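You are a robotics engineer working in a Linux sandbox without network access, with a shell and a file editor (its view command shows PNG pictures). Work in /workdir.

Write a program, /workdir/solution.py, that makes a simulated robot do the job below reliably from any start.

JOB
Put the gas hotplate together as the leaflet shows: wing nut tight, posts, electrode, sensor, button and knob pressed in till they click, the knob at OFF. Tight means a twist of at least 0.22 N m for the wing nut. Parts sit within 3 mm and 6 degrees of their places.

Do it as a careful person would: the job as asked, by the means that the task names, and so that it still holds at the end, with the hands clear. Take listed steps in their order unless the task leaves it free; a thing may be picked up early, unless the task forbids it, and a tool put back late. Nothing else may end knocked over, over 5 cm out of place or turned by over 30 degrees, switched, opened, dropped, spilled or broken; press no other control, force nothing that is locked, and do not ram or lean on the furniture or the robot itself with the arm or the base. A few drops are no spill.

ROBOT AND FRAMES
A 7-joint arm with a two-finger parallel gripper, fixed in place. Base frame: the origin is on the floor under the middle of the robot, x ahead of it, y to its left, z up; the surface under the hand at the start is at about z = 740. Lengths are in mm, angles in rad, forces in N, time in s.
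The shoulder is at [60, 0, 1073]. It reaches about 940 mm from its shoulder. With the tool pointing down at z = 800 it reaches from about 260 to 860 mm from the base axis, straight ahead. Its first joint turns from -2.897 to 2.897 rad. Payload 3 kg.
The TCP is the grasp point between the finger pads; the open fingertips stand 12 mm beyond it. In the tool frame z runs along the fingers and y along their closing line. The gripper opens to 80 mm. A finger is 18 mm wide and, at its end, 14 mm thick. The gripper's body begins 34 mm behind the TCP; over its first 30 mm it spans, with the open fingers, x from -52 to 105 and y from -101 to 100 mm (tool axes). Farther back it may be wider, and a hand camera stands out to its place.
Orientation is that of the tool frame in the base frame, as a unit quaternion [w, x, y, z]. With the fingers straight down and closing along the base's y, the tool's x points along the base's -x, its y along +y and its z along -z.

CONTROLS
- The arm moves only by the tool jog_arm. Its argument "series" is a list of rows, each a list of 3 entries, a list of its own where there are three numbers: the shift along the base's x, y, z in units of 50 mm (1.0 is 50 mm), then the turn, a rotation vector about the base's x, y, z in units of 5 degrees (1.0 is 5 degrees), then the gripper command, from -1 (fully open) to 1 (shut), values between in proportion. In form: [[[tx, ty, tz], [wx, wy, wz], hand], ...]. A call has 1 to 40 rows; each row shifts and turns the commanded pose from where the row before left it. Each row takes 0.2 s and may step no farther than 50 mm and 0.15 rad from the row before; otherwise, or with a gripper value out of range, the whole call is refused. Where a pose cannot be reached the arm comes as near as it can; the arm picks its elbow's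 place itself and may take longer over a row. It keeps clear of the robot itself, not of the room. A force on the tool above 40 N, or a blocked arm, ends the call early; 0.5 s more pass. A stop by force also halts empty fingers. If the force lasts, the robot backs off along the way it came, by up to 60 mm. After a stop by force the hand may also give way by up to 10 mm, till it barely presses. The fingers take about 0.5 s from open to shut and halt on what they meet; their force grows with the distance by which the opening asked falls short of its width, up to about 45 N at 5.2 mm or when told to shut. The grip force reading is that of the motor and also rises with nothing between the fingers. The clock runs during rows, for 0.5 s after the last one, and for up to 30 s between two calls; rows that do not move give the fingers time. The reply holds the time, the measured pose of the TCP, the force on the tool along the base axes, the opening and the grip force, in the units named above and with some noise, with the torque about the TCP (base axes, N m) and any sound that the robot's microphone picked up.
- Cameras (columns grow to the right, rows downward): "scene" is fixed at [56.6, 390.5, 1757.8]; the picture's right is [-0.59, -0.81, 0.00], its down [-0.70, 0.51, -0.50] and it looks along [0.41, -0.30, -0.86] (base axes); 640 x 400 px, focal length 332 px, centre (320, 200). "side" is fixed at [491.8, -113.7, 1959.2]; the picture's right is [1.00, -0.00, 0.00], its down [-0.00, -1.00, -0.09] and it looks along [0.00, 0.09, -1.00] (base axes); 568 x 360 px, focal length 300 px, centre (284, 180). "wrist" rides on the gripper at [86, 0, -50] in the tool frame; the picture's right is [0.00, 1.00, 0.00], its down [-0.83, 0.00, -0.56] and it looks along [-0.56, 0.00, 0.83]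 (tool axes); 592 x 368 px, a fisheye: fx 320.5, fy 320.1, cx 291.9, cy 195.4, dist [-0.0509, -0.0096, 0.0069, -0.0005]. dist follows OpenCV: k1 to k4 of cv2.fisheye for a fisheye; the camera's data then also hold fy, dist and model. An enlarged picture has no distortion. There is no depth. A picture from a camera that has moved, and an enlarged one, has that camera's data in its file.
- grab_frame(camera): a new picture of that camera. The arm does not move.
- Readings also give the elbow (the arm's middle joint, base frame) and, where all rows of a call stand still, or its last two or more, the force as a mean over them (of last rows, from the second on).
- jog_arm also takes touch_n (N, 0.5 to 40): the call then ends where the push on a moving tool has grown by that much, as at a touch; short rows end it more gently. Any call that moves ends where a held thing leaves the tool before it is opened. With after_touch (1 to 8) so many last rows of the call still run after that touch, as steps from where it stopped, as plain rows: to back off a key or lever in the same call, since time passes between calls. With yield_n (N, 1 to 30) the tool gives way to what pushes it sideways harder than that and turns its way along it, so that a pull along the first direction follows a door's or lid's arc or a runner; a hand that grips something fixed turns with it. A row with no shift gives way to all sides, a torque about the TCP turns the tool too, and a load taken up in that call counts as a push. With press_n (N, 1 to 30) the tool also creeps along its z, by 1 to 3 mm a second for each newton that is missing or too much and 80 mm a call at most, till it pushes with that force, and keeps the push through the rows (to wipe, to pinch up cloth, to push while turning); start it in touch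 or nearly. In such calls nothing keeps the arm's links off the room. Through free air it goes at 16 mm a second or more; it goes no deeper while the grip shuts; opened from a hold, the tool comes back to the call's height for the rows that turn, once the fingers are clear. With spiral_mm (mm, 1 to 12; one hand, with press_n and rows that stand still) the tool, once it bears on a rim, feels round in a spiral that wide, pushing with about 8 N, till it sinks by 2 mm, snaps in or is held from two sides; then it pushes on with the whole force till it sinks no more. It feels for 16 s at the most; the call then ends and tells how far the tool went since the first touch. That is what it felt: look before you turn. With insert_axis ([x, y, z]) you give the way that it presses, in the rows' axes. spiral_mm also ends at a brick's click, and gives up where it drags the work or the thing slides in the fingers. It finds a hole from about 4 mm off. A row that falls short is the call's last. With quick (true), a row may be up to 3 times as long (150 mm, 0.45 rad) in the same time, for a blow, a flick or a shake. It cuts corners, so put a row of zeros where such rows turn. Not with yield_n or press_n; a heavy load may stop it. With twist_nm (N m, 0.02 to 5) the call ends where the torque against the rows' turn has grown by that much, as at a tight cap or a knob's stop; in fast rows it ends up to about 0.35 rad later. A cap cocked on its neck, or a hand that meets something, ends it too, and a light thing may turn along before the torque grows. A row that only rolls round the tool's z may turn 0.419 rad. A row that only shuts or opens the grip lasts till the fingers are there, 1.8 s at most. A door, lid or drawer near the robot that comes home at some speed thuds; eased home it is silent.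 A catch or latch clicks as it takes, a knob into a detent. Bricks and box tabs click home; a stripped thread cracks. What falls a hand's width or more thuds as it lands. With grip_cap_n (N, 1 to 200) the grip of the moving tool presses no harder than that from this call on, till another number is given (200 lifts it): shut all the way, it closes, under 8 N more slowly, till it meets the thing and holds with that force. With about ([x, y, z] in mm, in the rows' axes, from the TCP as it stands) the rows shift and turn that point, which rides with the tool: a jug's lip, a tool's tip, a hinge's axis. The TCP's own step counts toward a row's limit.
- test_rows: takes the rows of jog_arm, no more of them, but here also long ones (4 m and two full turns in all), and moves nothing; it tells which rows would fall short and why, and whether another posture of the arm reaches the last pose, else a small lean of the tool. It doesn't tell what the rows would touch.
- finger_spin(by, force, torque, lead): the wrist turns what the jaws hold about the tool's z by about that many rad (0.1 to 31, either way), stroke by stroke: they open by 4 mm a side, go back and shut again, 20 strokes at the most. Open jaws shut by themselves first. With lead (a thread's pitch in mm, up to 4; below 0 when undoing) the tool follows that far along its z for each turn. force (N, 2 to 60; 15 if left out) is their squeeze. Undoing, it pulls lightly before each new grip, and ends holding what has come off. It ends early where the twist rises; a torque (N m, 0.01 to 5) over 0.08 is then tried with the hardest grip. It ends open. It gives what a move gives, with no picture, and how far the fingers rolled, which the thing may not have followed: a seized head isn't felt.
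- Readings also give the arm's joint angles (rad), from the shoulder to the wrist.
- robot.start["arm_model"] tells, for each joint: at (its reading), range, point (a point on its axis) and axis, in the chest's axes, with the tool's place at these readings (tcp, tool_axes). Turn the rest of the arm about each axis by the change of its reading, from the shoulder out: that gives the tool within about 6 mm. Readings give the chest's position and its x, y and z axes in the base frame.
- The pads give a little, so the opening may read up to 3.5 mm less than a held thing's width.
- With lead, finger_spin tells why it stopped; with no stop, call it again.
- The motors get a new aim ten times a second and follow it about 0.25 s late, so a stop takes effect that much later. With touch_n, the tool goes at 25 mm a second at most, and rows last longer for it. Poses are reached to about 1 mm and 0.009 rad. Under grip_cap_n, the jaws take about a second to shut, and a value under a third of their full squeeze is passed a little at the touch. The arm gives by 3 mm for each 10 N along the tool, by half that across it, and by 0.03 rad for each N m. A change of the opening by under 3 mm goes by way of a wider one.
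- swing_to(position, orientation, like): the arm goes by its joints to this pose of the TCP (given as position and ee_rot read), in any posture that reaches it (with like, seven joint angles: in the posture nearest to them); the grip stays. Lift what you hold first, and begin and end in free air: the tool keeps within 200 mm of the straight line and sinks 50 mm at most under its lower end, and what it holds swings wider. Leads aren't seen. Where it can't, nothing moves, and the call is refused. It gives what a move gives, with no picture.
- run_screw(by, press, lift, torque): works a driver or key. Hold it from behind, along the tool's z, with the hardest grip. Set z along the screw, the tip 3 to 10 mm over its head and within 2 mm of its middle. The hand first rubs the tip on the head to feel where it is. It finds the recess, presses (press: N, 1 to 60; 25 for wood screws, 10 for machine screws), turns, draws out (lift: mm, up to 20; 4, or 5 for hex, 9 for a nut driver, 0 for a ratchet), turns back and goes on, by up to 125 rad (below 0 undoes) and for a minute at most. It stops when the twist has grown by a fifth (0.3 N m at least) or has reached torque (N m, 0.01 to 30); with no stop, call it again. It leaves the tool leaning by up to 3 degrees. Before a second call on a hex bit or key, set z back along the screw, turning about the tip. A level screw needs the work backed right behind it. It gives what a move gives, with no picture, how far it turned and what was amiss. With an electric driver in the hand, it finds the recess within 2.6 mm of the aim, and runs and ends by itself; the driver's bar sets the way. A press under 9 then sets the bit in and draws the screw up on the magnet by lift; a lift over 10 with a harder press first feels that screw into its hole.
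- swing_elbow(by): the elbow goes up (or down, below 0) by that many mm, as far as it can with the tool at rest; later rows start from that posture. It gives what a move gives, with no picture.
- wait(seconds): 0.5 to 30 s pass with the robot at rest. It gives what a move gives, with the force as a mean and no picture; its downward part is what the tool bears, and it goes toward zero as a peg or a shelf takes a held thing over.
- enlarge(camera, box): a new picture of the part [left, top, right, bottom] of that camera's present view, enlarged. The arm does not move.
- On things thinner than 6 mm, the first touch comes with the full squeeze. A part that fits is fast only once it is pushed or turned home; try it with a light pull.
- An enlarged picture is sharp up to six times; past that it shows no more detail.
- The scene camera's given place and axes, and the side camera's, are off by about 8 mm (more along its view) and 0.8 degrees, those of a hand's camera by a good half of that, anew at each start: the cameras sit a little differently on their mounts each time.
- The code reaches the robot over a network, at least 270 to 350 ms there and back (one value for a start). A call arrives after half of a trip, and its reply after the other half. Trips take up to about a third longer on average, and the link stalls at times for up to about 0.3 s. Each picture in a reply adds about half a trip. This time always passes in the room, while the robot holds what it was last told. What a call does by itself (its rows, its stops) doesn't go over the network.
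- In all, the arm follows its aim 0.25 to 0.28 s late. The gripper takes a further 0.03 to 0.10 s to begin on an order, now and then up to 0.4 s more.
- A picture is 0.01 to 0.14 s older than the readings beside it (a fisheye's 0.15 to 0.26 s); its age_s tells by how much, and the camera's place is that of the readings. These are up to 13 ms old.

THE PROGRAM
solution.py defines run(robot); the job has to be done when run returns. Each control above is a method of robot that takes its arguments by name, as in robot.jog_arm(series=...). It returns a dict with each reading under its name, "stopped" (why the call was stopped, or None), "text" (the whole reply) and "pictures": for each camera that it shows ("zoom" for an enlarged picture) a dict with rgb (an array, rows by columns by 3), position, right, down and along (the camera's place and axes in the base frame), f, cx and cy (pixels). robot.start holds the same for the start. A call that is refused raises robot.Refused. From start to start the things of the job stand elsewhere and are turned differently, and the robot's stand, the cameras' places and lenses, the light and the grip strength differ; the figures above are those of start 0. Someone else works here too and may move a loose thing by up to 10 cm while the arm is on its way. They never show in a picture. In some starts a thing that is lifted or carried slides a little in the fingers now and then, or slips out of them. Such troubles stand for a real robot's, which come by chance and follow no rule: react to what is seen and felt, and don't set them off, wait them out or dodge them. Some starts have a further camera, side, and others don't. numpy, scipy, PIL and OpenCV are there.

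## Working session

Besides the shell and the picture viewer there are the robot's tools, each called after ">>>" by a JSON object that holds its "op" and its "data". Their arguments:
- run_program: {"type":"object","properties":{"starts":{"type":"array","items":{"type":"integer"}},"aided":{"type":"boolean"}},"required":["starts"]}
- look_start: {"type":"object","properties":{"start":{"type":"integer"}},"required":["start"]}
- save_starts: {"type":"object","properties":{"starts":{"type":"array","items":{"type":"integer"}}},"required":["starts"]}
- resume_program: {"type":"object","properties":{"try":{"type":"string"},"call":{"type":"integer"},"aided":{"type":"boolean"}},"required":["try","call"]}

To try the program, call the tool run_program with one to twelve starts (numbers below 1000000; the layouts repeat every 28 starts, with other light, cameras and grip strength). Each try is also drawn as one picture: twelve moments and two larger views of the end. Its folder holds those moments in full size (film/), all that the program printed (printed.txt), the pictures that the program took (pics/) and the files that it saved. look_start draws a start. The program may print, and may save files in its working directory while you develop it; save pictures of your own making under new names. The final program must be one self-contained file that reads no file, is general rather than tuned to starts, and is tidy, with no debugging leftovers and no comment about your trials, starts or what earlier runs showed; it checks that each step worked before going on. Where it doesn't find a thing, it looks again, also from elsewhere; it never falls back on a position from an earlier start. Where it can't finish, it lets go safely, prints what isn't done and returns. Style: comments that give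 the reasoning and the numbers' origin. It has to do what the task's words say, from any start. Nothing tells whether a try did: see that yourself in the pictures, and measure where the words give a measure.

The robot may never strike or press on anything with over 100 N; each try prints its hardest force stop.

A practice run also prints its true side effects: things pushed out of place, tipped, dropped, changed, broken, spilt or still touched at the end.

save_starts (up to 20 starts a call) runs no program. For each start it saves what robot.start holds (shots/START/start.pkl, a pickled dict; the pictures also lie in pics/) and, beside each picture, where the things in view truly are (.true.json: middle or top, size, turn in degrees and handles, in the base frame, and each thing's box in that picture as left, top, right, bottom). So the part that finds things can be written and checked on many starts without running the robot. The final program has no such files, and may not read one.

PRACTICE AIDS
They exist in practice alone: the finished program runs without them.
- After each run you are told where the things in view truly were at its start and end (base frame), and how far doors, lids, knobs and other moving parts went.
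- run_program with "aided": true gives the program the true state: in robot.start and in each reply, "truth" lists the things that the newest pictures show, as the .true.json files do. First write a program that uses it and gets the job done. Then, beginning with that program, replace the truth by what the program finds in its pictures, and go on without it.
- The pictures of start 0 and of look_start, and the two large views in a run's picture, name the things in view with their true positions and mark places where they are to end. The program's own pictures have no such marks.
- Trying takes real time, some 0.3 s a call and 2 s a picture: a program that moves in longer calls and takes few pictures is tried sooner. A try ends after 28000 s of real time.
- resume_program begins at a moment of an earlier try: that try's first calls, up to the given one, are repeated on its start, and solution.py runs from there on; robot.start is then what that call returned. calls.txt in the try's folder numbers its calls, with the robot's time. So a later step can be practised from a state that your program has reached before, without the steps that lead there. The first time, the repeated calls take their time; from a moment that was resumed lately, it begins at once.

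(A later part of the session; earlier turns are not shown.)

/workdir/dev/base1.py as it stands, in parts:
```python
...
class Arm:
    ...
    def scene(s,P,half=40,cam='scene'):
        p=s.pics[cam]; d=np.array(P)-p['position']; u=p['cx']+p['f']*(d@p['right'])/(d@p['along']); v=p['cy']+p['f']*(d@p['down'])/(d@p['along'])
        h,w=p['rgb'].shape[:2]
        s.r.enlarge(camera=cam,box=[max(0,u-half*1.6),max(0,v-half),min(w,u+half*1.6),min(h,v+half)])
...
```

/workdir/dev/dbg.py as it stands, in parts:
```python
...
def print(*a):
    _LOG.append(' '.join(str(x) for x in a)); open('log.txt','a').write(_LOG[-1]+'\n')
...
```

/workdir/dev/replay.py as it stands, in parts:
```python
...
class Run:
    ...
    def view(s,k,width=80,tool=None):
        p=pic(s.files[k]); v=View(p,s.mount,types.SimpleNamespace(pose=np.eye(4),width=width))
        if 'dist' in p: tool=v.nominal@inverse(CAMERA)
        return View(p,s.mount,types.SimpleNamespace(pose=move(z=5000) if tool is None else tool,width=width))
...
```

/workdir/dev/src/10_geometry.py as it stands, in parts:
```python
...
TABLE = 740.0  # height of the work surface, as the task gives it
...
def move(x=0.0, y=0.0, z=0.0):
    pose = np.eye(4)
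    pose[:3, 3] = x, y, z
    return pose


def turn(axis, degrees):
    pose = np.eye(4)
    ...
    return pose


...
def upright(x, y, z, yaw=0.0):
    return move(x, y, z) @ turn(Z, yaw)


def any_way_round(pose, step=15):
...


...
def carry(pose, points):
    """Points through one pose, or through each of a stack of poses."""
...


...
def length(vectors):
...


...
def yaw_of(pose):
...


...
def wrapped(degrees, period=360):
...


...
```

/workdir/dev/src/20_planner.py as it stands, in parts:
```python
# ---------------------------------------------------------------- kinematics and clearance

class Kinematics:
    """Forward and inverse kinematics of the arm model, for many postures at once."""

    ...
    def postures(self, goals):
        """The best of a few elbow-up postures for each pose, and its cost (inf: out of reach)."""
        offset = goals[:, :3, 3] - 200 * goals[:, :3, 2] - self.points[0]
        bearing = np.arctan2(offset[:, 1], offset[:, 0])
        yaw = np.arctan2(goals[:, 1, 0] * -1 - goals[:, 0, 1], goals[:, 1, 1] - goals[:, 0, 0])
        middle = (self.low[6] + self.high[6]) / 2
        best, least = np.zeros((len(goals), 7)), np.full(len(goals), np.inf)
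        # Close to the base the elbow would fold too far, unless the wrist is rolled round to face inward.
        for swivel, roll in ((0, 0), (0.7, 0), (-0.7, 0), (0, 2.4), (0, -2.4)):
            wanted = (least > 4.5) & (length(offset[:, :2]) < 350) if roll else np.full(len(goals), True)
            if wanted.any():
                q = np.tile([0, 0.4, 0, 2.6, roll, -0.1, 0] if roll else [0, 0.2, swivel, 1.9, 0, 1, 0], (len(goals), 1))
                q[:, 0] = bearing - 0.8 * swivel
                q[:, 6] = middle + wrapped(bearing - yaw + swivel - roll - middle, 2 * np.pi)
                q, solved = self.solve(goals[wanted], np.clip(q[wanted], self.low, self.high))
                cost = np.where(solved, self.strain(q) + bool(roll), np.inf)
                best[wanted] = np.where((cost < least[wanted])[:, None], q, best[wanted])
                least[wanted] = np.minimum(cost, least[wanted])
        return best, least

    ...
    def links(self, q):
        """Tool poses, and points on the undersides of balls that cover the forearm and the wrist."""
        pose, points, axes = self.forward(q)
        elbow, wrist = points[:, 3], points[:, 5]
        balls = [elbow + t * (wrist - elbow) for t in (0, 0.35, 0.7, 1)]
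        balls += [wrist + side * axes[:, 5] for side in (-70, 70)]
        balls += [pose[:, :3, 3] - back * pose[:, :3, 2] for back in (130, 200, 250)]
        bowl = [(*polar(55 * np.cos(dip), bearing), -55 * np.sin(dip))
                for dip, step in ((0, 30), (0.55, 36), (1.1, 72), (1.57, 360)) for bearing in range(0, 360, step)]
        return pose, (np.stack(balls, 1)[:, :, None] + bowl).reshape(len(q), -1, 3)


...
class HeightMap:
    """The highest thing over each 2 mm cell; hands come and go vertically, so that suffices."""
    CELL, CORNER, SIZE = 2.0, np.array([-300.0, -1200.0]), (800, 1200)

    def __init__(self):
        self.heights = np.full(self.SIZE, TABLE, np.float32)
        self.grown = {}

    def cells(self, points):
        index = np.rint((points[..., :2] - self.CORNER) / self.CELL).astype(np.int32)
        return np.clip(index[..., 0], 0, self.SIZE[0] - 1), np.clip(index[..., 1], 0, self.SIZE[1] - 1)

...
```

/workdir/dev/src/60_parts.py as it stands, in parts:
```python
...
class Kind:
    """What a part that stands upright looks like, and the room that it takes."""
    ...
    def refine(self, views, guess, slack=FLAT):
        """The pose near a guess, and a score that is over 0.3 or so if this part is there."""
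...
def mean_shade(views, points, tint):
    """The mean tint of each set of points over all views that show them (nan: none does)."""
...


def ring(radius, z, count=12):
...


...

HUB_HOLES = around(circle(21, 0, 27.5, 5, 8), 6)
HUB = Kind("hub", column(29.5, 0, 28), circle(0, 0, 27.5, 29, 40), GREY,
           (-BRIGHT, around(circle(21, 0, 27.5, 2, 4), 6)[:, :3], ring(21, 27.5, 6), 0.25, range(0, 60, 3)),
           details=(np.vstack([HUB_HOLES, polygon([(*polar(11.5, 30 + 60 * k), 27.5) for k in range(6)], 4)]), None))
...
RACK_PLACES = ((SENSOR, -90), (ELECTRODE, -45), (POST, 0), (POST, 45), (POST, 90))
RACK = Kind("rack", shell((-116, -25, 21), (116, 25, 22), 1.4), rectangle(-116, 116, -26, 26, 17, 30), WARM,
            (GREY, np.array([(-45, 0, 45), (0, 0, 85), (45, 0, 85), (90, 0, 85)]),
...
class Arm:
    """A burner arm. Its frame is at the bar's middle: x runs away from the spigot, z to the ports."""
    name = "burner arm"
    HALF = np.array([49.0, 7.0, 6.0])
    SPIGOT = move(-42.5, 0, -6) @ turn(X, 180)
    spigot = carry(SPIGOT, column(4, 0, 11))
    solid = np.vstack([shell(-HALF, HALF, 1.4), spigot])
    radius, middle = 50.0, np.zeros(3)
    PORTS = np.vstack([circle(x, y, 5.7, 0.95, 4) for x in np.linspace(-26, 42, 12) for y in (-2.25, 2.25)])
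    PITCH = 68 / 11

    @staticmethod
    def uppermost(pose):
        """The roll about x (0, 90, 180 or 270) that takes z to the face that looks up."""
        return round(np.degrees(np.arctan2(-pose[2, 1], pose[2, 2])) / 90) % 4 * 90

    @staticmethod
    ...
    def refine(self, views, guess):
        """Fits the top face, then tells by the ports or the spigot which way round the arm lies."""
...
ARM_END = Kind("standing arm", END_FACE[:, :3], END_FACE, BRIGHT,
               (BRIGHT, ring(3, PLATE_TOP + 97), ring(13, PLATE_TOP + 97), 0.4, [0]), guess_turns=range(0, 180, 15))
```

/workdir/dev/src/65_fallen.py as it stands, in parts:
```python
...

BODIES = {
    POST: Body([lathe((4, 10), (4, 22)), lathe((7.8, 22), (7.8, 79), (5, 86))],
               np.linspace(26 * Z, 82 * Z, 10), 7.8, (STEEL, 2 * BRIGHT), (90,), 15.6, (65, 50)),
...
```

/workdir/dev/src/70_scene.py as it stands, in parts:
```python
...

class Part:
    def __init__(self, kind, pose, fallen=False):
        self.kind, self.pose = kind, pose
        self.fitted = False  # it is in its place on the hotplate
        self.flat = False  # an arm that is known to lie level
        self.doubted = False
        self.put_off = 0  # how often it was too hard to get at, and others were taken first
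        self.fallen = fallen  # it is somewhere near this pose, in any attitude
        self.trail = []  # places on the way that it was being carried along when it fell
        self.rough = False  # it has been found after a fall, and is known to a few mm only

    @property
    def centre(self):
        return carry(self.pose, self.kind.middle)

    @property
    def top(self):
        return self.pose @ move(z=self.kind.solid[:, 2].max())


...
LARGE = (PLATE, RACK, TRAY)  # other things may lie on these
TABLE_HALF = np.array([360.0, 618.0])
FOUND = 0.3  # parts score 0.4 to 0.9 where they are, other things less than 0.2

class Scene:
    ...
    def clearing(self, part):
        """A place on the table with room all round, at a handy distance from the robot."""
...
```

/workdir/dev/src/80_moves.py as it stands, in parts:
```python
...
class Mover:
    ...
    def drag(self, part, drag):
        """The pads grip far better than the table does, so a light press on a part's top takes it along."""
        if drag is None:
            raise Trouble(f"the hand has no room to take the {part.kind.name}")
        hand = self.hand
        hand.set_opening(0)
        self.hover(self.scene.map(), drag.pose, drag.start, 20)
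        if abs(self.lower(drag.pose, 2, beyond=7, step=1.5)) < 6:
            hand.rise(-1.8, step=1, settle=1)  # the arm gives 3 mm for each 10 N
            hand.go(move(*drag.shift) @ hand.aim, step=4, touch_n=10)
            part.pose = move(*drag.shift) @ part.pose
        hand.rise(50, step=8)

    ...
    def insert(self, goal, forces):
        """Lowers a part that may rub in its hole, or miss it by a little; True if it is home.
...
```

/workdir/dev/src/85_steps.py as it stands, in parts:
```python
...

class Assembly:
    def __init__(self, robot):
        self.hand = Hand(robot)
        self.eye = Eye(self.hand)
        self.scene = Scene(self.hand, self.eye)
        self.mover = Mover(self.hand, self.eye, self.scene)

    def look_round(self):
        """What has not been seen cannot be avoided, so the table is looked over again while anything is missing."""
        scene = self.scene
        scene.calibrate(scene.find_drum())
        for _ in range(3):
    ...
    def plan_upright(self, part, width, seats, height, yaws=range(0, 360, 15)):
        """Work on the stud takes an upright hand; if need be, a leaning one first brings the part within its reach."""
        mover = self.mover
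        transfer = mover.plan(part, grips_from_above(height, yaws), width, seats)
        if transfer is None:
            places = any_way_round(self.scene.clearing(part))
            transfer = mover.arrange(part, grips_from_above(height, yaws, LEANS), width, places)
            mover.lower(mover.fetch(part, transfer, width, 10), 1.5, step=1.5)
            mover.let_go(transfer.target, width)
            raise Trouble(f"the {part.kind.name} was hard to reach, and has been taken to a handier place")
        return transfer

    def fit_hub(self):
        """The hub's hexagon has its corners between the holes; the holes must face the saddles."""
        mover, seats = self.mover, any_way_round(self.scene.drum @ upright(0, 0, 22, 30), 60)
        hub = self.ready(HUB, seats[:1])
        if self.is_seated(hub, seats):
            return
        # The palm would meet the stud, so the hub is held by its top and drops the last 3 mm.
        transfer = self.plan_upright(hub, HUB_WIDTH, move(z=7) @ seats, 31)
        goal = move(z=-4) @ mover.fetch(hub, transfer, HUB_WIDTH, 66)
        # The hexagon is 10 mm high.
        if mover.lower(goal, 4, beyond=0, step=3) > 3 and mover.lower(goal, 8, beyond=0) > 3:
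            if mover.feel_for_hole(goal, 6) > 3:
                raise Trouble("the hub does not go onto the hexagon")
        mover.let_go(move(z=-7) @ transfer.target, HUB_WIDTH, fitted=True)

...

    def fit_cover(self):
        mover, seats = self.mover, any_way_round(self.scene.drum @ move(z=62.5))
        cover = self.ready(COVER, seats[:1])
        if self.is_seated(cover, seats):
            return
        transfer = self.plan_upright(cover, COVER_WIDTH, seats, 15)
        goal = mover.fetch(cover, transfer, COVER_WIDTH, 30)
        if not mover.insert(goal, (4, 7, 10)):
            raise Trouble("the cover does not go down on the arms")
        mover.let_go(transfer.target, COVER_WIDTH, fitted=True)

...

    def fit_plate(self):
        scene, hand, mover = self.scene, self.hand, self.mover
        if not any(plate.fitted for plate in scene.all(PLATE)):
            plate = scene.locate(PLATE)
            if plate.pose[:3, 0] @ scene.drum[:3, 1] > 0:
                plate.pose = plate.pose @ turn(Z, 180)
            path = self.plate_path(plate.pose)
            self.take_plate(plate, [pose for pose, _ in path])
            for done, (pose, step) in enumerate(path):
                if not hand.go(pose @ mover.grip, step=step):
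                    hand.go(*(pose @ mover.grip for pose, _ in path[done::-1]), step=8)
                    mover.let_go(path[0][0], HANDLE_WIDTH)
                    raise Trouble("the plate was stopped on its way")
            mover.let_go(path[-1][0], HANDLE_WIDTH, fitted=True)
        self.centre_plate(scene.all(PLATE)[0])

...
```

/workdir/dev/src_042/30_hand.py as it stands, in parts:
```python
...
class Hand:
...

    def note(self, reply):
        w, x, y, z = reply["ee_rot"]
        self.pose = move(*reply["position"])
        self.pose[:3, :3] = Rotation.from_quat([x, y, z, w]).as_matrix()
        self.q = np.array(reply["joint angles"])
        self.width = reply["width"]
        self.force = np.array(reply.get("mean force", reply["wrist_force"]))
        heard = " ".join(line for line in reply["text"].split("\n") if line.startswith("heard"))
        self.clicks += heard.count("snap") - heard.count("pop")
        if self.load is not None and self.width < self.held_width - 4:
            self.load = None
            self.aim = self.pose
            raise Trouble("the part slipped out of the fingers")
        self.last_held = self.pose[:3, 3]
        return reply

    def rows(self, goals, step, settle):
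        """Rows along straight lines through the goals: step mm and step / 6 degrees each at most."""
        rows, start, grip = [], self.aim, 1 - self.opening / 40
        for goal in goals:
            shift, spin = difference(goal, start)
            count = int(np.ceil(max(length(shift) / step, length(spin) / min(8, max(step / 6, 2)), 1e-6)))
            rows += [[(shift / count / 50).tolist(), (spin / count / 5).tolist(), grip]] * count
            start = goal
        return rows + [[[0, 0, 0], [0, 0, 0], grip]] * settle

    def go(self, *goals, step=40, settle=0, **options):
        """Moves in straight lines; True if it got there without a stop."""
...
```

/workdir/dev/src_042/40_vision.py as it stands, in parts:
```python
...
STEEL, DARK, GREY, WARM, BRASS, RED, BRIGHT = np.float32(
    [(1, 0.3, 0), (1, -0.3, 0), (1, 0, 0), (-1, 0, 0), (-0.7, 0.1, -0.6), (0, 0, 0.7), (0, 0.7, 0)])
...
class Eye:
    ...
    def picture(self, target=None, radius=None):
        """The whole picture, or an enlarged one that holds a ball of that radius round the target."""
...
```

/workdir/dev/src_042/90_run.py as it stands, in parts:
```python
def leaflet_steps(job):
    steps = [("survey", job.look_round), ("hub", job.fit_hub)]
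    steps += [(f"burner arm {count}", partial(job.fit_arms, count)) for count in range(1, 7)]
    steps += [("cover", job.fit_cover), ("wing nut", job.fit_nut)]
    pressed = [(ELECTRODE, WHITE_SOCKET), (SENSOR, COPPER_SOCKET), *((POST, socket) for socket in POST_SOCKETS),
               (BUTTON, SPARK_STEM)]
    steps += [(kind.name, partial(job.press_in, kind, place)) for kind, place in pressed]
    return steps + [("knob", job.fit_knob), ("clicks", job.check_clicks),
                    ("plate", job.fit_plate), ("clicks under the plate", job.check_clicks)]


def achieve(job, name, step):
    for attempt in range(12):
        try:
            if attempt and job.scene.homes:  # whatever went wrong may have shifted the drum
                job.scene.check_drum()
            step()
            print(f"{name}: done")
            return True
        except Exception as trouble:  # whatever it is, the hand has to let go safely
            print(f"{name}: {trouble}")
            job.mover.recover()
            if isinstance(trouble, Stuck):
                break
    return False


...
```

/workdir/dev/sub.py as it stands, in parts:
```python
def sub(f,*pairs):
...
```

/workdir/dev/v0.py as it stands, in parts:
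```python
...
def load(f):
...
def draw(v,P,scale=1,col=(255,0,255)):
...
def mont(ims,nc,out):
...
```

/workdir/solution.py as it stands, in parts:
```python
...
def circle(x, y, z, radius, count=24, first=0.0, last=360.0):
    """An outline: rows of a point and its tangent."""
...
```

```bash
cd /workdir; grep -n "" runs/046_start23/log.txt | sed -n 45,150p | cut -c1-230
```

```text
45:   [85 182s] jog_arm ['position: [604.6, -104.0, 796.4]', 'wrist_force: [0.6, -1.0, -0.3]', 'mean force: [-0.73, -0.19, 3.07]', 'wrist_torque: [0.01, -0.01, 0.01]', 'width: 57.9', 'gripper_force: 31.8', 'the tool went since the
46:   [85 182s] spiral gap 0.6
47:hub: done
48:   [89 188s] plate at 
49:   [93 195s] located burner arm [-272. -166.    7.] roll 270 flat True 
50:   [93 195s] plan stand
51:   [93 195s] grasp burner arm cost 2.1 tilt 12 open 38 
52:   [98 210s] held w 12.4
53:   [101 219s] swing err [ 0.3 -0.3  0. ] [-0.  -0.  -0.3] dq [-0.2  0.   0.2  0.  -0.   0.   0. ]
54:   [102 221s] go True err [ 0.1  0.4 -2.4] [-0.1  0.1 -0.2] q [  7.4   4.8   0.9  23.4 -20.2  12.5  -3.2]
55:   [103 223s] go False err [-0.6  0.2 -7.9] [-0.  -0.  -0.1] q [  7.4   5.4   0.9  23.1 -20.2  12.6  -2.9]
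56:   [103 223s] lower 3.0 N gap 7.9 [-0.5  0.2  0.6] w 11.9
57:   [104 225s] go False err [ -0.5   0.2 -27.9] [-0.  -0.  -0.1] q [  7.4   5.4   0.9  23.1 -20.2  12.6  -2.9]
58:   [104 225s] lower 1.5 N gap 19.9 [-0.1 -0.4  2.1] w 11.9
59:   [105 226s] go True err [0.  0.  0.1] [0. 0. 0.] q [  7.4   5.4   0.9  23.1 -20.2  12.6  -2.9]
60:   [106 228s] go True err [0.  0.3 1.1] [-0.  -0.2 -0. ] q [  7.3   3.9   0.9  23.7 -20.   12.2  -3.7]
61:   [106 228s] plan bed
62:   [106 228s] grasp burner arm cost 2.0 tilt 65 open 39 
63:   [107 230s] go True err [0.1 0.2 1.2] [0. 0. 0.] q [  7.3   3.9   0.9  23.7 -20.   12.2  -3.7]
64:   [108 231s] go True err [-0.5  0.6  2. ] [-0.  -0.2 -0. ] q [  7.2   3.2   0.9  23.9 -19.8  11.9  -4.2]
65:arm: the fingers missed the burner arm
66:   [119 248s] drum [ 605.4 -104.9  739.6] 1.60
67:   [125 257s] search burner arm 20 0
68:   [127 260s] search burner arm 130 1
69:   [131 266s] located burner arm [ -8. 310.  25.] roll 0 flat False 
70:   [131 266s] plan seat
71:   [131 266s] grasp burner arm cost 0.4 tilt 7 open 39 
72:   [136 276s] held w 13.2
73:   [142 289s] lower 4.0 N gap 10.1 [-1.9  0.2 -0.2] w 13.2
74:   [143 290s] lower 7.0 N gap 10.0 [-0.4 -0.2 -0.4] w 13.2
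75:   [144 292s] lower 10.0 N gap 3.4 [-0.9 -0.1 -0.1] w 13.2
76:   [148 298s] drum [ 605.4 -104.9  739.6] 1.60
77:arm: done
78:   [149 300s] end cpu 33 mem 229
```

```bash
cd /workdir; sed -n 1,45p runs/046_start23/log.txt | grep -v "swing err" | cut -c1-200; grep -h "^hub\|grasp hub\|hub:" runs/04[2-6]*/log.txt | cut -c1-100
```

```text
   [16 25s] drum [ 605.4 -104.9  739.6] 1.60 mount [ 0.3  5.1 -1.8] [-0.1  0.2 -0.3] table [ 33.7 116.7   0.3]
   [36 56s] stock flet[159 368] late[-16 400] rack[ -26 -339] nsor[-116 -336] rode[ -71 -338] post[ -26 -339] post[  19 -340] post[  64 -341] tray[ -65 -213] hub[-258  233] over[-222  544] knob[-235  
survey: done
   [39 78s] located hub [-258.  233.   28.]  
   [39 78s] grasp hub cost 9.9 tilt 0 open 80 
   [44 91s] go True err [-1.1  0.2  0.3] [-0.   0.  -0.2] q [ 1.4  4.5  4.  24.8 25.3 -3.  17.3]
   [45 92s] go True err [-1.   0.3  0.1] [-0.1  0.  -0.2] q [ 1.5  4.5  4.  24.8 25.3 -3.  17.3]
   [45 92s] held w 58.1
   [46 94s] go True err [-1.1  0.3  0.2] [-0.   0.  -0.2] q [ 0.3  3.9  5.  24.8 25.9 -3.6 16.6]
   [47 96s] go True err [ 0.   1.3 -0. ] [-0.   0.  -0.2] q [-2.7  2.1  7.5 24.8 28.6 -5.3 13.5]
   [54 113s] lower 4.0 N gap 11.4 [ 0.4 -0.5 -0.6] w 58.1
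   [55 115s] lower 8.0 N gap 9.9 [-0.2  0.5 -0.9] w 58.1
   [56 119s] jog_arm STOPPED stopped in row 7: it sank and bears again, or is held from two sides; the commanded pose is now the measured one
   [56 119s] jog_arm ['position: [603.9, -104.8, 804.3]', 'wrist_force: [-0.2, -0.7, -0.4]', 'mean force: [-1.73, 0.72, 4.09]', 'wrist_torque: [0.01, 0.03, 0.08]', 'width: 58.1', 'gripper_force: 32.4'
   [56 119s] spiral gap 9.0
hub: the hub does not go onto the hexagon
   [63 133s] go True err [-0.3 -0.2 -0.5] [-0.2  0.1  0.2] q [ 0.2  3.9  5.1 24.8 25.9 -3.6 16.6]
   [64 135s] go False err [-0.3  0.1 -5.5] [-0.1 -0.1  0.1] q [ 1.3  4.4  4.2 24.8 25.3 -3.  17.3]
   [64 135s] lower 3.0 N gap 2.5 [ 0.4 -0.4 -1.2] w 58.1
   [65 137s] go True err [ 0.8 -0.4 -0.1] [0. 0. 0.] q [ 1.3  4.4  4.2 24.8 25.3 -3.  17.3]
   [66 138s] go True err [0.7 0.  0.5] [0. 0. 0.] q [-1.1  3.2  6.3 24.9 26.9 -4.3 15.5]
   [68 142s] drum [ 605.4 -104.9  739.6] 1.60
   [70 145s] located hub [-258.  233.   28.]  
   [70 145s] grasp hub cost 10.0 tilt 0 open 80 
   [74 156s] go True err [-0.2  0.  -0.2] [-0.  -0.1  0. ] q [ 0.6  4.6  5.2 25.1 23.7 -3.2 15. ]
   [75 158s] go True err [-0.1 -0.1 -0.6] [ 0.1 -0.1  0. ] q [ 0.6  4.6  5.2 25.1 23.7 -3.2 15. ]
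   [75 158s] held w 58.3
   [76 160s] go True err [-0.1  0.1 -0.2] [-0.  -0.1  0. ] q [-0.8  4.1  6.4 25.1 24.5 -3.8 14.1]
   [77 161s] go True err [ 0.2  0.3 -1. ] [ 0.1 -0.1  0. ] q [-2.   3.6  7.6 25.1 25.4 -4.4 13. ]
   [83 176s] lower 4.0 N gap 11.6 [-1.8  0.6 -2. ] w 57.9
   [84 178s] lower 8.0 N gap 12.5 [-1.4 -0.1 -0.8] w 57.9
   [85 182s] jog_arm STOPPED stopped in row 7: it sank and bears again, or is held from two sides; the commanded pose is now the measured one
   [85 182s] jog_arm ['position: [604.6, -104.0, 796.4]', 'wrist_force: [0.6, -1.0, -0.3]', 'mean force: [-0.73, -0.19, 3.07]', 'wrist_torque: [0.01, -0.01, 0.01]', 'width: 57.9', 'gripper_force: 31.8
   [38 90s] grasp hub cost 6.0 tilt 0 open 80 
hub: done
   [38 90s] grasp hub cost 7.0 tilt 0 open 80 
hub: done
   [39 95s] grasp hub cost 7.4 tilt 0 open 80 
hub: done
   [39 96s] grasp hub cost 7.0 tilt 0 open 80 
hub: done
   [39 79s] grasp hub cost 4.8 tilt 0 open 80 
hub: done
   [39 74s] grasp hub cost 5.5 tilt 0 open 80 
hub: the hub has been moved
   [52 94s] grasp hub cost 7.0 tilt 0 open 80 
hub: done
   [37 79s] grasp hub cost 4.3 tilt 0 open 80 
hub: done
   [38 74s] grasp hub cost 10.1 tilt 0 open 80 
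hub: done
   [38 73s] grasp hub cost 7.1 tilt 0 open 80 
hub: done
   [39 72s] grasp hub cost 5.5 tilt 0 open 80 
hub: done
hub: the hub was hemmed in, and has been drawn clear
   [53 104s] grasp hub cost 4.3 tilt 0 open 80 
hub: done
hub: the hand has no room to take the hub
hub: the hand has no room to take the hub
hub: the hand has no room to take the hub
hub: the hand has no room to take the hub
hub: the hand has no room to take the hub
hub: the hand has no room to take the hub
hub: the hand has no room to take the hub
hub: the hand has no room to take the hub
hub: the hand has no room to take the hub
hub: the hand has no room to take the hub
hub: the hand has no room to take the hub
hub: the hand has no room to take the hub
   [40 79s] grasp hub cost 10.9 tilt 30 open 80 
hub: the hub was hard to reach, and has been taken to a handier place
   [60 117s] grasp hub cost 4.3 tilt 0 open 80 
hub: done
   [39 78s] grasp hub cost 9.9 tilt 0 open 80 
hub: the hub does not go onto the hexagon
   [70 145s] grasp hub cost 10.0 tilt 0 open 80 
hub: done
```

```bash
cd /workdir; cat dev/replay.py; cat dev/off.py; ls shots | tr '\n' ' '; ls runs/046_start23/pics | tr '\n' ' ' | cut -c1-1200
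```

```text
exec(open('/workdir/dev/off.py').read())
import re,json
def pic(f):
    p=json.load(open(f[:-4]+'.json')); p['rgb']=np.array(Image.open(f).convert('RGB')); return p
class Run:
    def __init__(s,d):
        s.d=d; s.log=open(d+'/log.txt').read().split('\n')
        calls=[l.split() for l in open(d+'/calls.txt') if l[0].isdigit()]
        F=sorted((f for f in glob.glob(d+'/pics/*.png') if '/000_' not in f),key=lambda f:int(f.split('/')[-1].split('_')[0])); n=[int(c[0]) for c in calls if c[3] in('grab_frame','enlarge')]
        assert len(F)==len(n); s.files=dict(zip(n,F))
        m=[l for l in s.log if 'mount' in l][0]; a=[float(x) for x in re.findall(r'-?\d+\.\d*',m.split('] ',1)[1])]
        s.drum=upright(*a[:4]); s.mount=twist(a[4:10]); s.table=s.drum@move(*a[10:12])
    def view(s,k,width=80,tool=None):
        p=pic(s.files[k]); v=View(p,s.mount,types.SimpleNamespace(pose=np.eye(4),width=width))
        if 'dist' in p: tool=v.nominal@inverse(CAMERA)
        return View(p,s.mount,types.SimpleNamespace(pose=move(z=5000) if tool is None else tool,width=width))
    def views(s,a,b,**k): return [s.view(n,**k) for n in s.files if a<=n<=b]
import glob,pickle,time,types,sys
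from PIL import Image
exec(''.join(open(f).read() for f in sorted(glob.glob('/workdir/dev/src/*.py'))))
np.set_printoptions(precision=1,suppress=True,linewidth=200)
LOGS={int(f.split('start')[1].split('/')[0]):f for f in glob.glob('/workdir/runs/0[12][09]_start*/log.pkl')}
def mkview(d,mount): return View(d['picture'],mount,types.SimpleNamespace(pose=d['pose'],width=d['width']))
def load(n):
    L=pickle.load(open(LOGS[n],'rb'))
    for k in L:
        if isinstance(L[k],list) and k!='truth': L[k]=[mkview(d,L['mount']) for d in L[k]]
    return L
def mont(ims,nc,out='/tmp/a.png',scale=1):
    ims=[np.clip(i,0,255).astype(np.uint8) for i in ims]
    if scale!=1: ims=[cv2.resize(i,None,fx=scale,fy=scale,interpolation=cv2.INTER_AREA) for i in ims]
    h=max(i.shape[0] for i in ims); w=max(i.shape[1] for i in ims)
    W=np.zeros((h*((len(ims)+nc-1)//nc),w*nc,3),np.uint8)
    for k,i in enumerate(ims):
        if i.ndim==2: i=np.dstack([i]*3)
        W[k//nc*h:k//nc*h+i.shape[0],k%nc*w:k%nc*w+i.shape[1]]=i
    Image.fromarray(W).save(out)
def draw(v,outline,pose,im=None,col=(255,0,255)):
    im=v.rgb.copy() if im is None else im
    for u in v.project(carry(pose,outline(carry(inverse(pose),v.pose[:3,3]))[:,:3])):
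        if np.abs(u).max()<5000: cv2.circle(im,(int(round(u[0]*16)),int(round(u[1]*16))),14,col,-1,cv2.LINE_AA,4)
    return im
def fit_shape(inst,make,par,slack=FLAT,sigmas=(4,3,2,1.5,1,1,.7,.7),free=None,tint=None):
    """inst: list of [views,pose]; make(par)->outline"""
    par=dict(par); keys=free or list(par)
    for sg in sigmas:
        H=np.eye(len(keys))*.3; g=np.zeros(len(keys)); sup=[]
        for it in inst:
            it[1],s=fit(it[0],make(par),it[1],slack,(sg,sg),tint); sup.append(s)
            for v in it[0]:
                e=carry(inverse(it[1]),v.pose[:3,3]); m=make(par)(e); P=carry(it[1],m[:,:3])
                px,n,off,w,seen=v.edges(P,m[:,3:]@it[1][:3,:3].T,np.ceil(2.5*sg+1),tint); J=[]
                for k in keys:
                    m2=make({**par,k:par[k]+.01})(e)
                    J.append(((v.project(carry(it[1],m2[:,:3]))[seen]-px)*n).sum(1)*100 if len(m2)==len(m) else 0*n[:,0])
                J=np.array(J).T; near=w*np.exp(-.5*(off/sg)**2); M=near.sum(1); t=(near*off).sum(1)/(M+1e-9); W=M/(M+.15)
                H+=(J.T*W)@J; g+=(J.T*W)@t
        for k,d in zip(keys,np.linalg.solve(H,g)): par[k]+=d
    print({k:round(float(x),2) for k,x in par.items()},np.round(sup,2).tolist()); return par
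def close(L,name): return [(k,L[k],[t for t in L['truth'] if tuple(t['centre'])==k[2]][0]) for k in L if isinstance(k,tuple) and name in k[1]]

def tpose(t,z=None): return upright(*t['centre'][:2],TABLE if z is None else z,t['yaw'])
def ortho(views,frame,xs,ys,cell,z):
    x,y=np.meshgrid(np.arange(*xs,cell),np.arange(*ys,cell)); acc=0;ws=0
    for v in views:
        px=v.project(carry(frame,np.stack([x,y,0*x+z],-1))); c=v.sample(v.rgb,px).astype(float); s=v.sample(v.open,px)>0; e=carry(inverse(frame),v.pose[:3,3])
        w=s*np.exp(-np.hypot(x-e[0],y-e[1])/15); acc=acc+c*w[...,None]; ws=ws+w
    return (acc/(ws[...,None]+1e-30))[::-1]
0 1 10 11 12 13 14 17 2 22 23 3 4 5 6 7 8 9 000_scene.json 000_scene.png 000_side.json 000_side.png 000_wrist.json 000_wrist.png 002_wrist.json 002_wrist.png 005_wrist.json 005_wrist.png 007_wrist.json 007_wrist.png 010_zoom.json 010_zoom.png 012_zoom.json 012_zoom.png 015_zoom.json 015_zoom.png 017_zoom.json 017_zoom.png 020_zoom.json 020_zoom.png 022_wrist.json 022_wrist.png 025_wrist.json 025_wrist.png 027_wrist.json 027_wrist.png 030_wrist.json 030_wrist.png 032_wrist.json 032_wrist.png 035_wrist.json 035_wrist.png 037_wrist.json 037_wrist.png 040_wrist.json 040_wrist.png 042_wrist.json 042_wrist.png 045_wrist.json 045_wrist.png 049_zoom.json 049_zoom.png 055_zoom.json 055_zoom.png 092_zoom.json 092_zoom.png 094_zoom.json 094_zoom.png 098_zoom.json 098_zoom.png 118_zoom.json 118_zoom.png 121_zoom.json 121_zoom.png 123_zoom.json 123_zoom.png 127_zoom.json 127_zoom.png 144_zoom.json 144_zoom.png 153_zoom.json 153_zoom.png 155_zoom.json 155_zoom.png 157_zoom.json 157_zoom.png 159_zoom.json 159_zoom.png 161_wrist.json 161_wrist.png 164_zoom.json 164_zoom.png 166_zoom.json 166_zoom.png 169_zoom.json 169_zoom.png 185_zoom.json 185_zoom.png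 
```

```bash
cd /workdir; cat > /tmp/h1.py <<'E'
exec(open('/workdir/dev/replay.py').read())
R=Run('runs/046_start23')
T=[t for f in glob.glob('shots/23/pics/*.true.json') for t in (lambda j:j if isinstance(j,list) else j.get('things',j))(json.load(open(f))) if 'hub' in t['name']]
print(T[:1])
ims=[]
for k in (39,70):
    v=R.view(k)
    g=upright(*T[0]['centre'][:2],TABLE)
    p,s=HUB.refine([v],g); print(p[:3,3],yaw_of(p),wrapped(yaw_of(p)-T[0]['yaw'],30),s,v.pose[:3,3])
    ims.append(draw(v,lambda e:np.vstack([HUB.details[0],HUB.shape]),p))
ims.append(R.view(43).rgb)
v=R.view(148); ims.append(v.rgb)
mont(ims,4,scale=1)
E
python3 /tmp/h1.py
```

```text
[{'name': 'burner hub', 'centre': [340.0, 121.0, 754.0], 'size': [59.0, 59.0, 28.0], 'yaw': 66.0, 'tilt': 0, 'foot_top_z': [740.0, 768.0], 'box': [79, 7, 136, 65]}]
[340.4 120.6 740. ] 6.508750411034383 0.5087504110343843 0.778266179795355 [345.3 124.4 971. ]
[341.1 120.7 740. ] 2.173469746387968 -3.8265302536120345 0.753476875516266 [346.  119.7 971.1]
```

View /tmp/a.png

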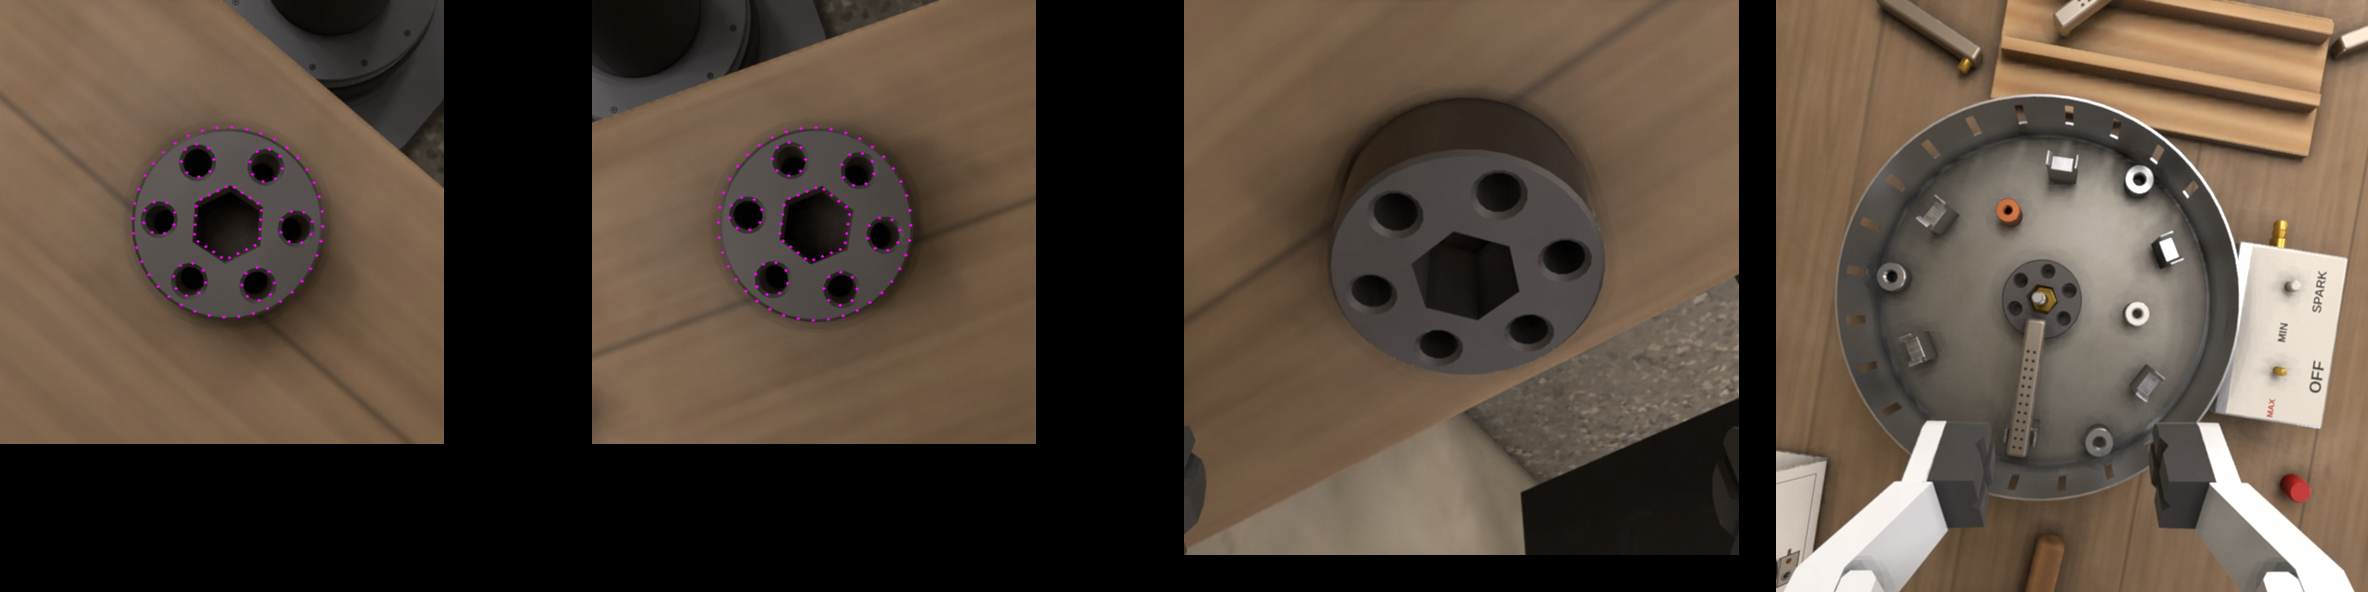

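```bash
cd /workdir; cp -r dev/src dev/src_046; cat dev/sub.py; python3 -m pyflakes --version; awk 'length>120{print FILENAME":"FNR": "length": "$0}' dev/src/*.py
cat > dev/unused.py <<'E'
import ast,collections,glob,re
src=''.join(open(f).read() for f in sorted(glob.glob('/workdir/dev/src/*.py')))
t=ast.parse(src)
loads=collections.Counter()
for n in ast.walk(t):
    if isinstance(n,ast.Name) and isinstance(n.ctx,ast.Load): loads[n.id]+=1
    if isinstance(n,ast.Attribute) and isinstance(n.ctx,ast.Load): loads[n.attr]+=1
for n in ast.walk(t):
    if isinstance(n,(ast.FunctionDef,ast.ClassDef)) and not loads[n.name] and not n.name.startswith('__'): print('unused def',n.name)
    if isinstance(n,ast.Attribute) and isinstance(n.ctx,ast.Store) and not loads[n.attr]: print('unused attr',n.attr)
    if isinstance(n,ast.Name) and isinstance(n.ctx,ast.Store) and not loads[n.id] and n.id!='_': print('unused name',n.id)
    if isinstance(n,ast.alias) and not loads[n.asname or n.name]: print('unused import',n.name)
    if isinstance(n,ast.FunctionDef):
        L={m.id for m in ast.walk(n) if isinstance(m,ast.Name) and isinstance(m.ctx,ast.Load)}
        S={m.id for m in ast.walk(n) if isinstance(m,ast.Name) and isinstance(m.ctx,ast.Store)}|{a.arg for a in n.args.args}
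        u=S-L-{'_','self'}
        if u: print('local',n.name,u)
import builtins,symtable
g={s.get_name() for s in symtable.symtable(src,'s','exec').get_symbols() if s.is_assigned() or s.is_imported() or s.is_namespace()}|set(dir(builtins))
def walk(tb):
    for s in tb.get_symbols():
        if s.is_global() and s.is_referenced() and s.get_name() not in g: print('undefined',tb.get_name(),s.get_name())
    for c in tb.get_children(): walk(c)
walk(symtable.symtable(src,'s','exec'))
E
python3 dev/unused.py
```

```text
def sub(f,*pairs):
    p='/workdir/dev/src/'+f; s=open(p).read()
    for a,b in pairs:
        if isinstance(a,tuple):
            i=s.index(a[0]); j=s.index(a[1],i) if a[1] else len(s); s=s[:i]+b+s[j:]
        else:
            assert s.count(a)==1,(f,a,s.count(a)); s=s.replace(a,b)
    open(p,'w').write(s)
dev/src/20_planner.py:75: 121:                 q = np.tile([0, 0.4, 0, 2.6, roll, -0.1, 0] if roll else [0, 0.2, swivel, 1.9, 0, 1, 0], (len(goals), 1))
dev/src/65_fallen.py:18: 123:         return np.float32(1000 * (points - eye) @ np.c_[right, np.cross(right, ahead)] / ((points - eye) @ ahead)[:, None])
dev/src/65_fallen.py:132: 124:             return mean_shade(facing, carry(pose, ring(7, 0)), BRIGHT) - mean_shade(facing, carry(pose, ring(2, 0)), BRIGHT)
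dev/src/65_fallen.py:172: 123:               [(side * x, y * side, z) for side in (1, -1) for x, y, z in ((16, 0, 13), (12, 0, 9), (6, 0, 5), (0, 6, 5))],
dev/src/70_scene.py:300: 122:                 foot, score = max((ARM_END.refine(views, end.pose @ turn(Z, yaw)) for yaw in (0, 90)), key=lambda f: f[1])
dev/src/80_moves.py:50: 122:             costs += 4 * ((length(poses[:, :3, 3] - failure[:3, 3]) < 8) & (abs(poses[:, :3, 1] @ failure[:3, 1]) > 0.93))
unused def run
undefined top self
python3.13: No module named pyflakes
```

```bash
cd /workdir; cat > /tmp/p.py <<'E'
import sys; sys.path.insert(0,'/workdir/dev')
from sub import sub
sub('10_geometry.py',('import re\n','''"""Puts the gas hotplate together in the order of its leaflet.

Everything is found with the wrist camera, by fitting the parts' outlines to edges in its pictures:
first the drum and the table, then each part from close by just before it is taken. Grips, postures
and paths are chosen against a height map of all that has been seen. Each step is checked by the
width between the pads, by the height at which a part comes to rest, by its click or by a picture.
After trouble the hand lets go safely, the part is looked for anew and the step is tried again.
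"""
import re
'''))
sub('20_planner.py',('''                q = np.tile([0, 0.4, 0, 2.6, roll, -0.1, 0] if roll else [0, 0.2, swivel, 1.9, 0, 1, 0], (len(goals), 1))
''','''                seed = [0, 0.4, 0, 2.6, roll, -0.1, 0] if roll else [0, 0.2, swivel, 1.9, 0, 1, 0]
                q = np.tile(seed, (len(goals), 1))
'''),('goals[:, 1, 0] * -1 - goals[:, 0, 1]','-goals[:, 1, 0] - goals[:, 0, 1]'))
sub('65_fallen.py',('''        return np.float32(1000 * (points - eye) @ np.c_[right, np.cross(right, ahead)] / ((points - eye) @ ahead)[:, None])
''','''        rays = points - eye
        return np.float32(1000 * rays @ np.c_[right, np.cross(right, ahead)] / (rays @ ahead)[:, None])
'''),('''            return mean_shade(facing, carry(pose, ring(7, 0)), BRIGHT) - mean_shade(facing, carry(pose, ring(2, 0)), BRIGHT)
''','''            rim, middle = (mean_shade(facing, carry(pose, ring(radius, 0)), BRIGHT) for radius in (7, 2))
            return rim - middle
'''),('''              [(side * x, y * side, z) for side in (1, -1) for x, y, z in ((16, 0, 13), (12, 0, 9), (6, 0, 5), (0, 6, 5))],
''','''              [(side * x, side * y, z) for side in (1, -1)
               for x, y, z in ((16, 0, 13), (12, 0, 9), (6, 0, 5), (0, 6, 5))],
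'''))
sub('70_scene.py',('''                foot, score = max((ARM_END.refine(views, end.pose @ turn(Z, yaw)) for yaw in (0, 90)), key=lambda f: f[1])
''','''                fits = [ARM_END.refine(views, end.pose @ turn(Z, yaw)) for yaw in (0, 90)]
                foot, score = max(fits, key=lambda f: f[1])
'''))
sub('80_moves.py',('''            costs += 4 * ((length(poses[:, :3, 3] - failure[:3, 3]) < 8) & (abs(poses[:, :3, 1] @ failure[:3, 1]) > 0.93))
''','''            near = length(poses[:, :3, 3] - failure[:3, 3]) < 8
            costs += 4 * (near & (abs(poses[:, :3, 1] @ failure[:3, 1]) > 0.93))
'''),('''            hand.go(move(*drag.shift) @ hand.aim, step=4, touch_n=10)
            part.pose = move(*drag.shift) @ part.pose
''','''            start = hand.aim
            hand.go(move(*drag.shift) @ start, step=4, touch_n=10)
            part.pose = move(*(hand.aim - start)[:2, 3]) @ part.pose
'''))
sub('85_steps.py',('''        if transfer is None:
            places = any_way_round(self.scene.clearing(part))
''','''        # As a rolled wrist comes round, the part is swung about and may turn between the pads.
        if transfer is None or abs(transfer.start[4]) > 1.5:
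            places = any_way_round(self.scene.clearing(part))
'''))
E
python3 /tmp/p.py; dev/build.sh dev/dbg.py; awk 'length>120' dev/src/*.py
```

```text
(no output)
```

```bash
cd /workdir; cat > /tmp/p.py <<'E'
import sys; sys.path.insert(0,'/workdir/dev')
from sub import sub
sub('20_planner.py',('''kinematics and clearance
''','''kinematics and clearance
# Joint angles are in radians. Costs have no unit and only rank choices: under 5 is easy,
# over 10 is awkward, and inf is impossible.
'''),('''        """Tool poses, and points on the undersides of balls that cover the forearm and the wrist."""''',
'''        """Tool poses, and points on the undersides of balls that cover the forearm and the wrist (110 mm thick)."""'''),
('''    CELL, CORNER, SIZE = 2.0, np.array([-300.0, -1200.0]), (800, 1200)
''','''    CELL, CORNER, SIZE = 2.0, np.array([-300.0, -1200.0]), (800, 1200)  # the arm's reach, and 250 mm more
'''))
sub('30_hand.py',('''        """Rows along straight lines through the goals: step mm and step / 6 degrees each at most."""
''','''        """Rows along straight lines through the goals: step mm and step / 6 degrees each at most.

        jog_arm counts in 50 mm and 5 degrees, and refuses a row that turns by much more than 8 degrees.
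        """
'''),('''    def note(self, reply):
''','''    def note(self, reply):
        """Takes in a reply's readings. The pads give by 3.5 mm at most, so 4 mm less width means a lost part."""
'''))
sub('60_parts.py',('''HUB_HOLES = around''','''# Cast iron is greyer than the wood. The hub is told from the cover by its six dark holes, the nut's
# turn by its brass wings, and the knob's by its white pointer.
HUB_HOLES = around'''),('''RACK = Kind("rack"''','''# Rack and tray are of a warmer wood than the table. The pale pegs and the lit rails show which way round they lie.
RACK = Kind("rack"'''),('''    PORTS = np.vstack([circle(x, y''','''    # Two rows of twelve gas ports.
    PORTS = np.vstack([circle(x, y'''))
sub('65_fallen.py',('''BODIES = {
''','''# The sizes are those of the standing parts; the tilts at rest follow from their shapes.
BODIES = {
'''))
sub('70_scene.py',('''class Part:
''','''class Part:
    """One thing on the table, and what is known of it."""

'''),('''TABLE_HALF = np.array([360.0, 618.0])
''','''TABLE_HALF = np.array([360.0, 618.0])  # half the table top's size, as measured in pictures
'''))
sub('85_steps.py',('''class Assembly:
''','''class Assembly:
    """Each step raises Trouble if it has not worked, and may then be called again."""

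'''),('''        """The hub's hexagon has its corners between the holes; the holes must face the saddles."""
''','''        """The hub sits on the drum's floor, 22 mm up, with its holes facing the saddles; then the hexagons match."""
'''),('''    def fit_cover(self):
''','''    def fit_cover(self):
        """The cover slides down the stud and rests on the arms, whose tops are 62.5 mm up."""
'''),('''    def fit_plate(self):
''','''    def fit_plate(self):
        """Brings the plate onto the posts; if anything stops it, it goes back the way it came."""
'''))
sub('90_run.py',('''def leaflet_steps(job):
''','''def leaflet_steps(job):
    """The names and the actions of the steps, in the leaflet's order."""
'''),('''def achieve(job, name, step):
''','''def achieve(job, name, step):
    """Tries a step till it has worked, bringing the hand clear after each failure; True if it has."""
'''))
E
python3 /tmp/p.py; dev/build.sh; awk 'length>120' solution.py; python3 dev/unused.py; grep -n "open(\|import \|print(" solution.py; python3 - <<'E'
import re
s=open('/workdir/solution.py').read()
print([m.start() for m in re.finditer(r'\n{4,}',s)], [s[m.start()-30:m.end()+40] for m in re.finditer(r'[^\n]\n\n?# -----',s)], repr(s[-80:]))
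import importlib.util,time
t=time.time(); sp=importlib.util.spec_from_file_location('s','/workdir/solution.py'); m=importlib.util.module_from_spec(sp); sp.loader.exec_module(m); print(time.time()-t)
E
cp solution.py dev/final_a.py
```

```text
unused def run
undefined top self
9:import re
10:from collections import namedtuple
11:from contextlib import suppress
12:from copy import copy
13:from functools import partial
14:from itertools import product
16:import cv2
17:import numpy as np
18:from scipy import ndimage
19:from scipy.spatial.transform import Rotation
1667:        return best and best._replace(opening=self.room_to_open(world, best.pose, width))
1824:    def room_to_open(world, pose, width):
1917:        hand.release(self.room_to_open(self.scene.map(), hand.pose, width))
2347:        opening = self.mover.room_to_open(world, pose, HANDLE_WIDTH + 3)
2405:            print(f"{name}: done")
2408:            print(f"{name}: {trouble}")
2422:        print("Not done:", ", ".join(name for name, _ in steps))
[] [] '\n    if steps:\n        print("Not done:", ", ".join(name for name, _ in steps))\n'
0.9497191905975342
```

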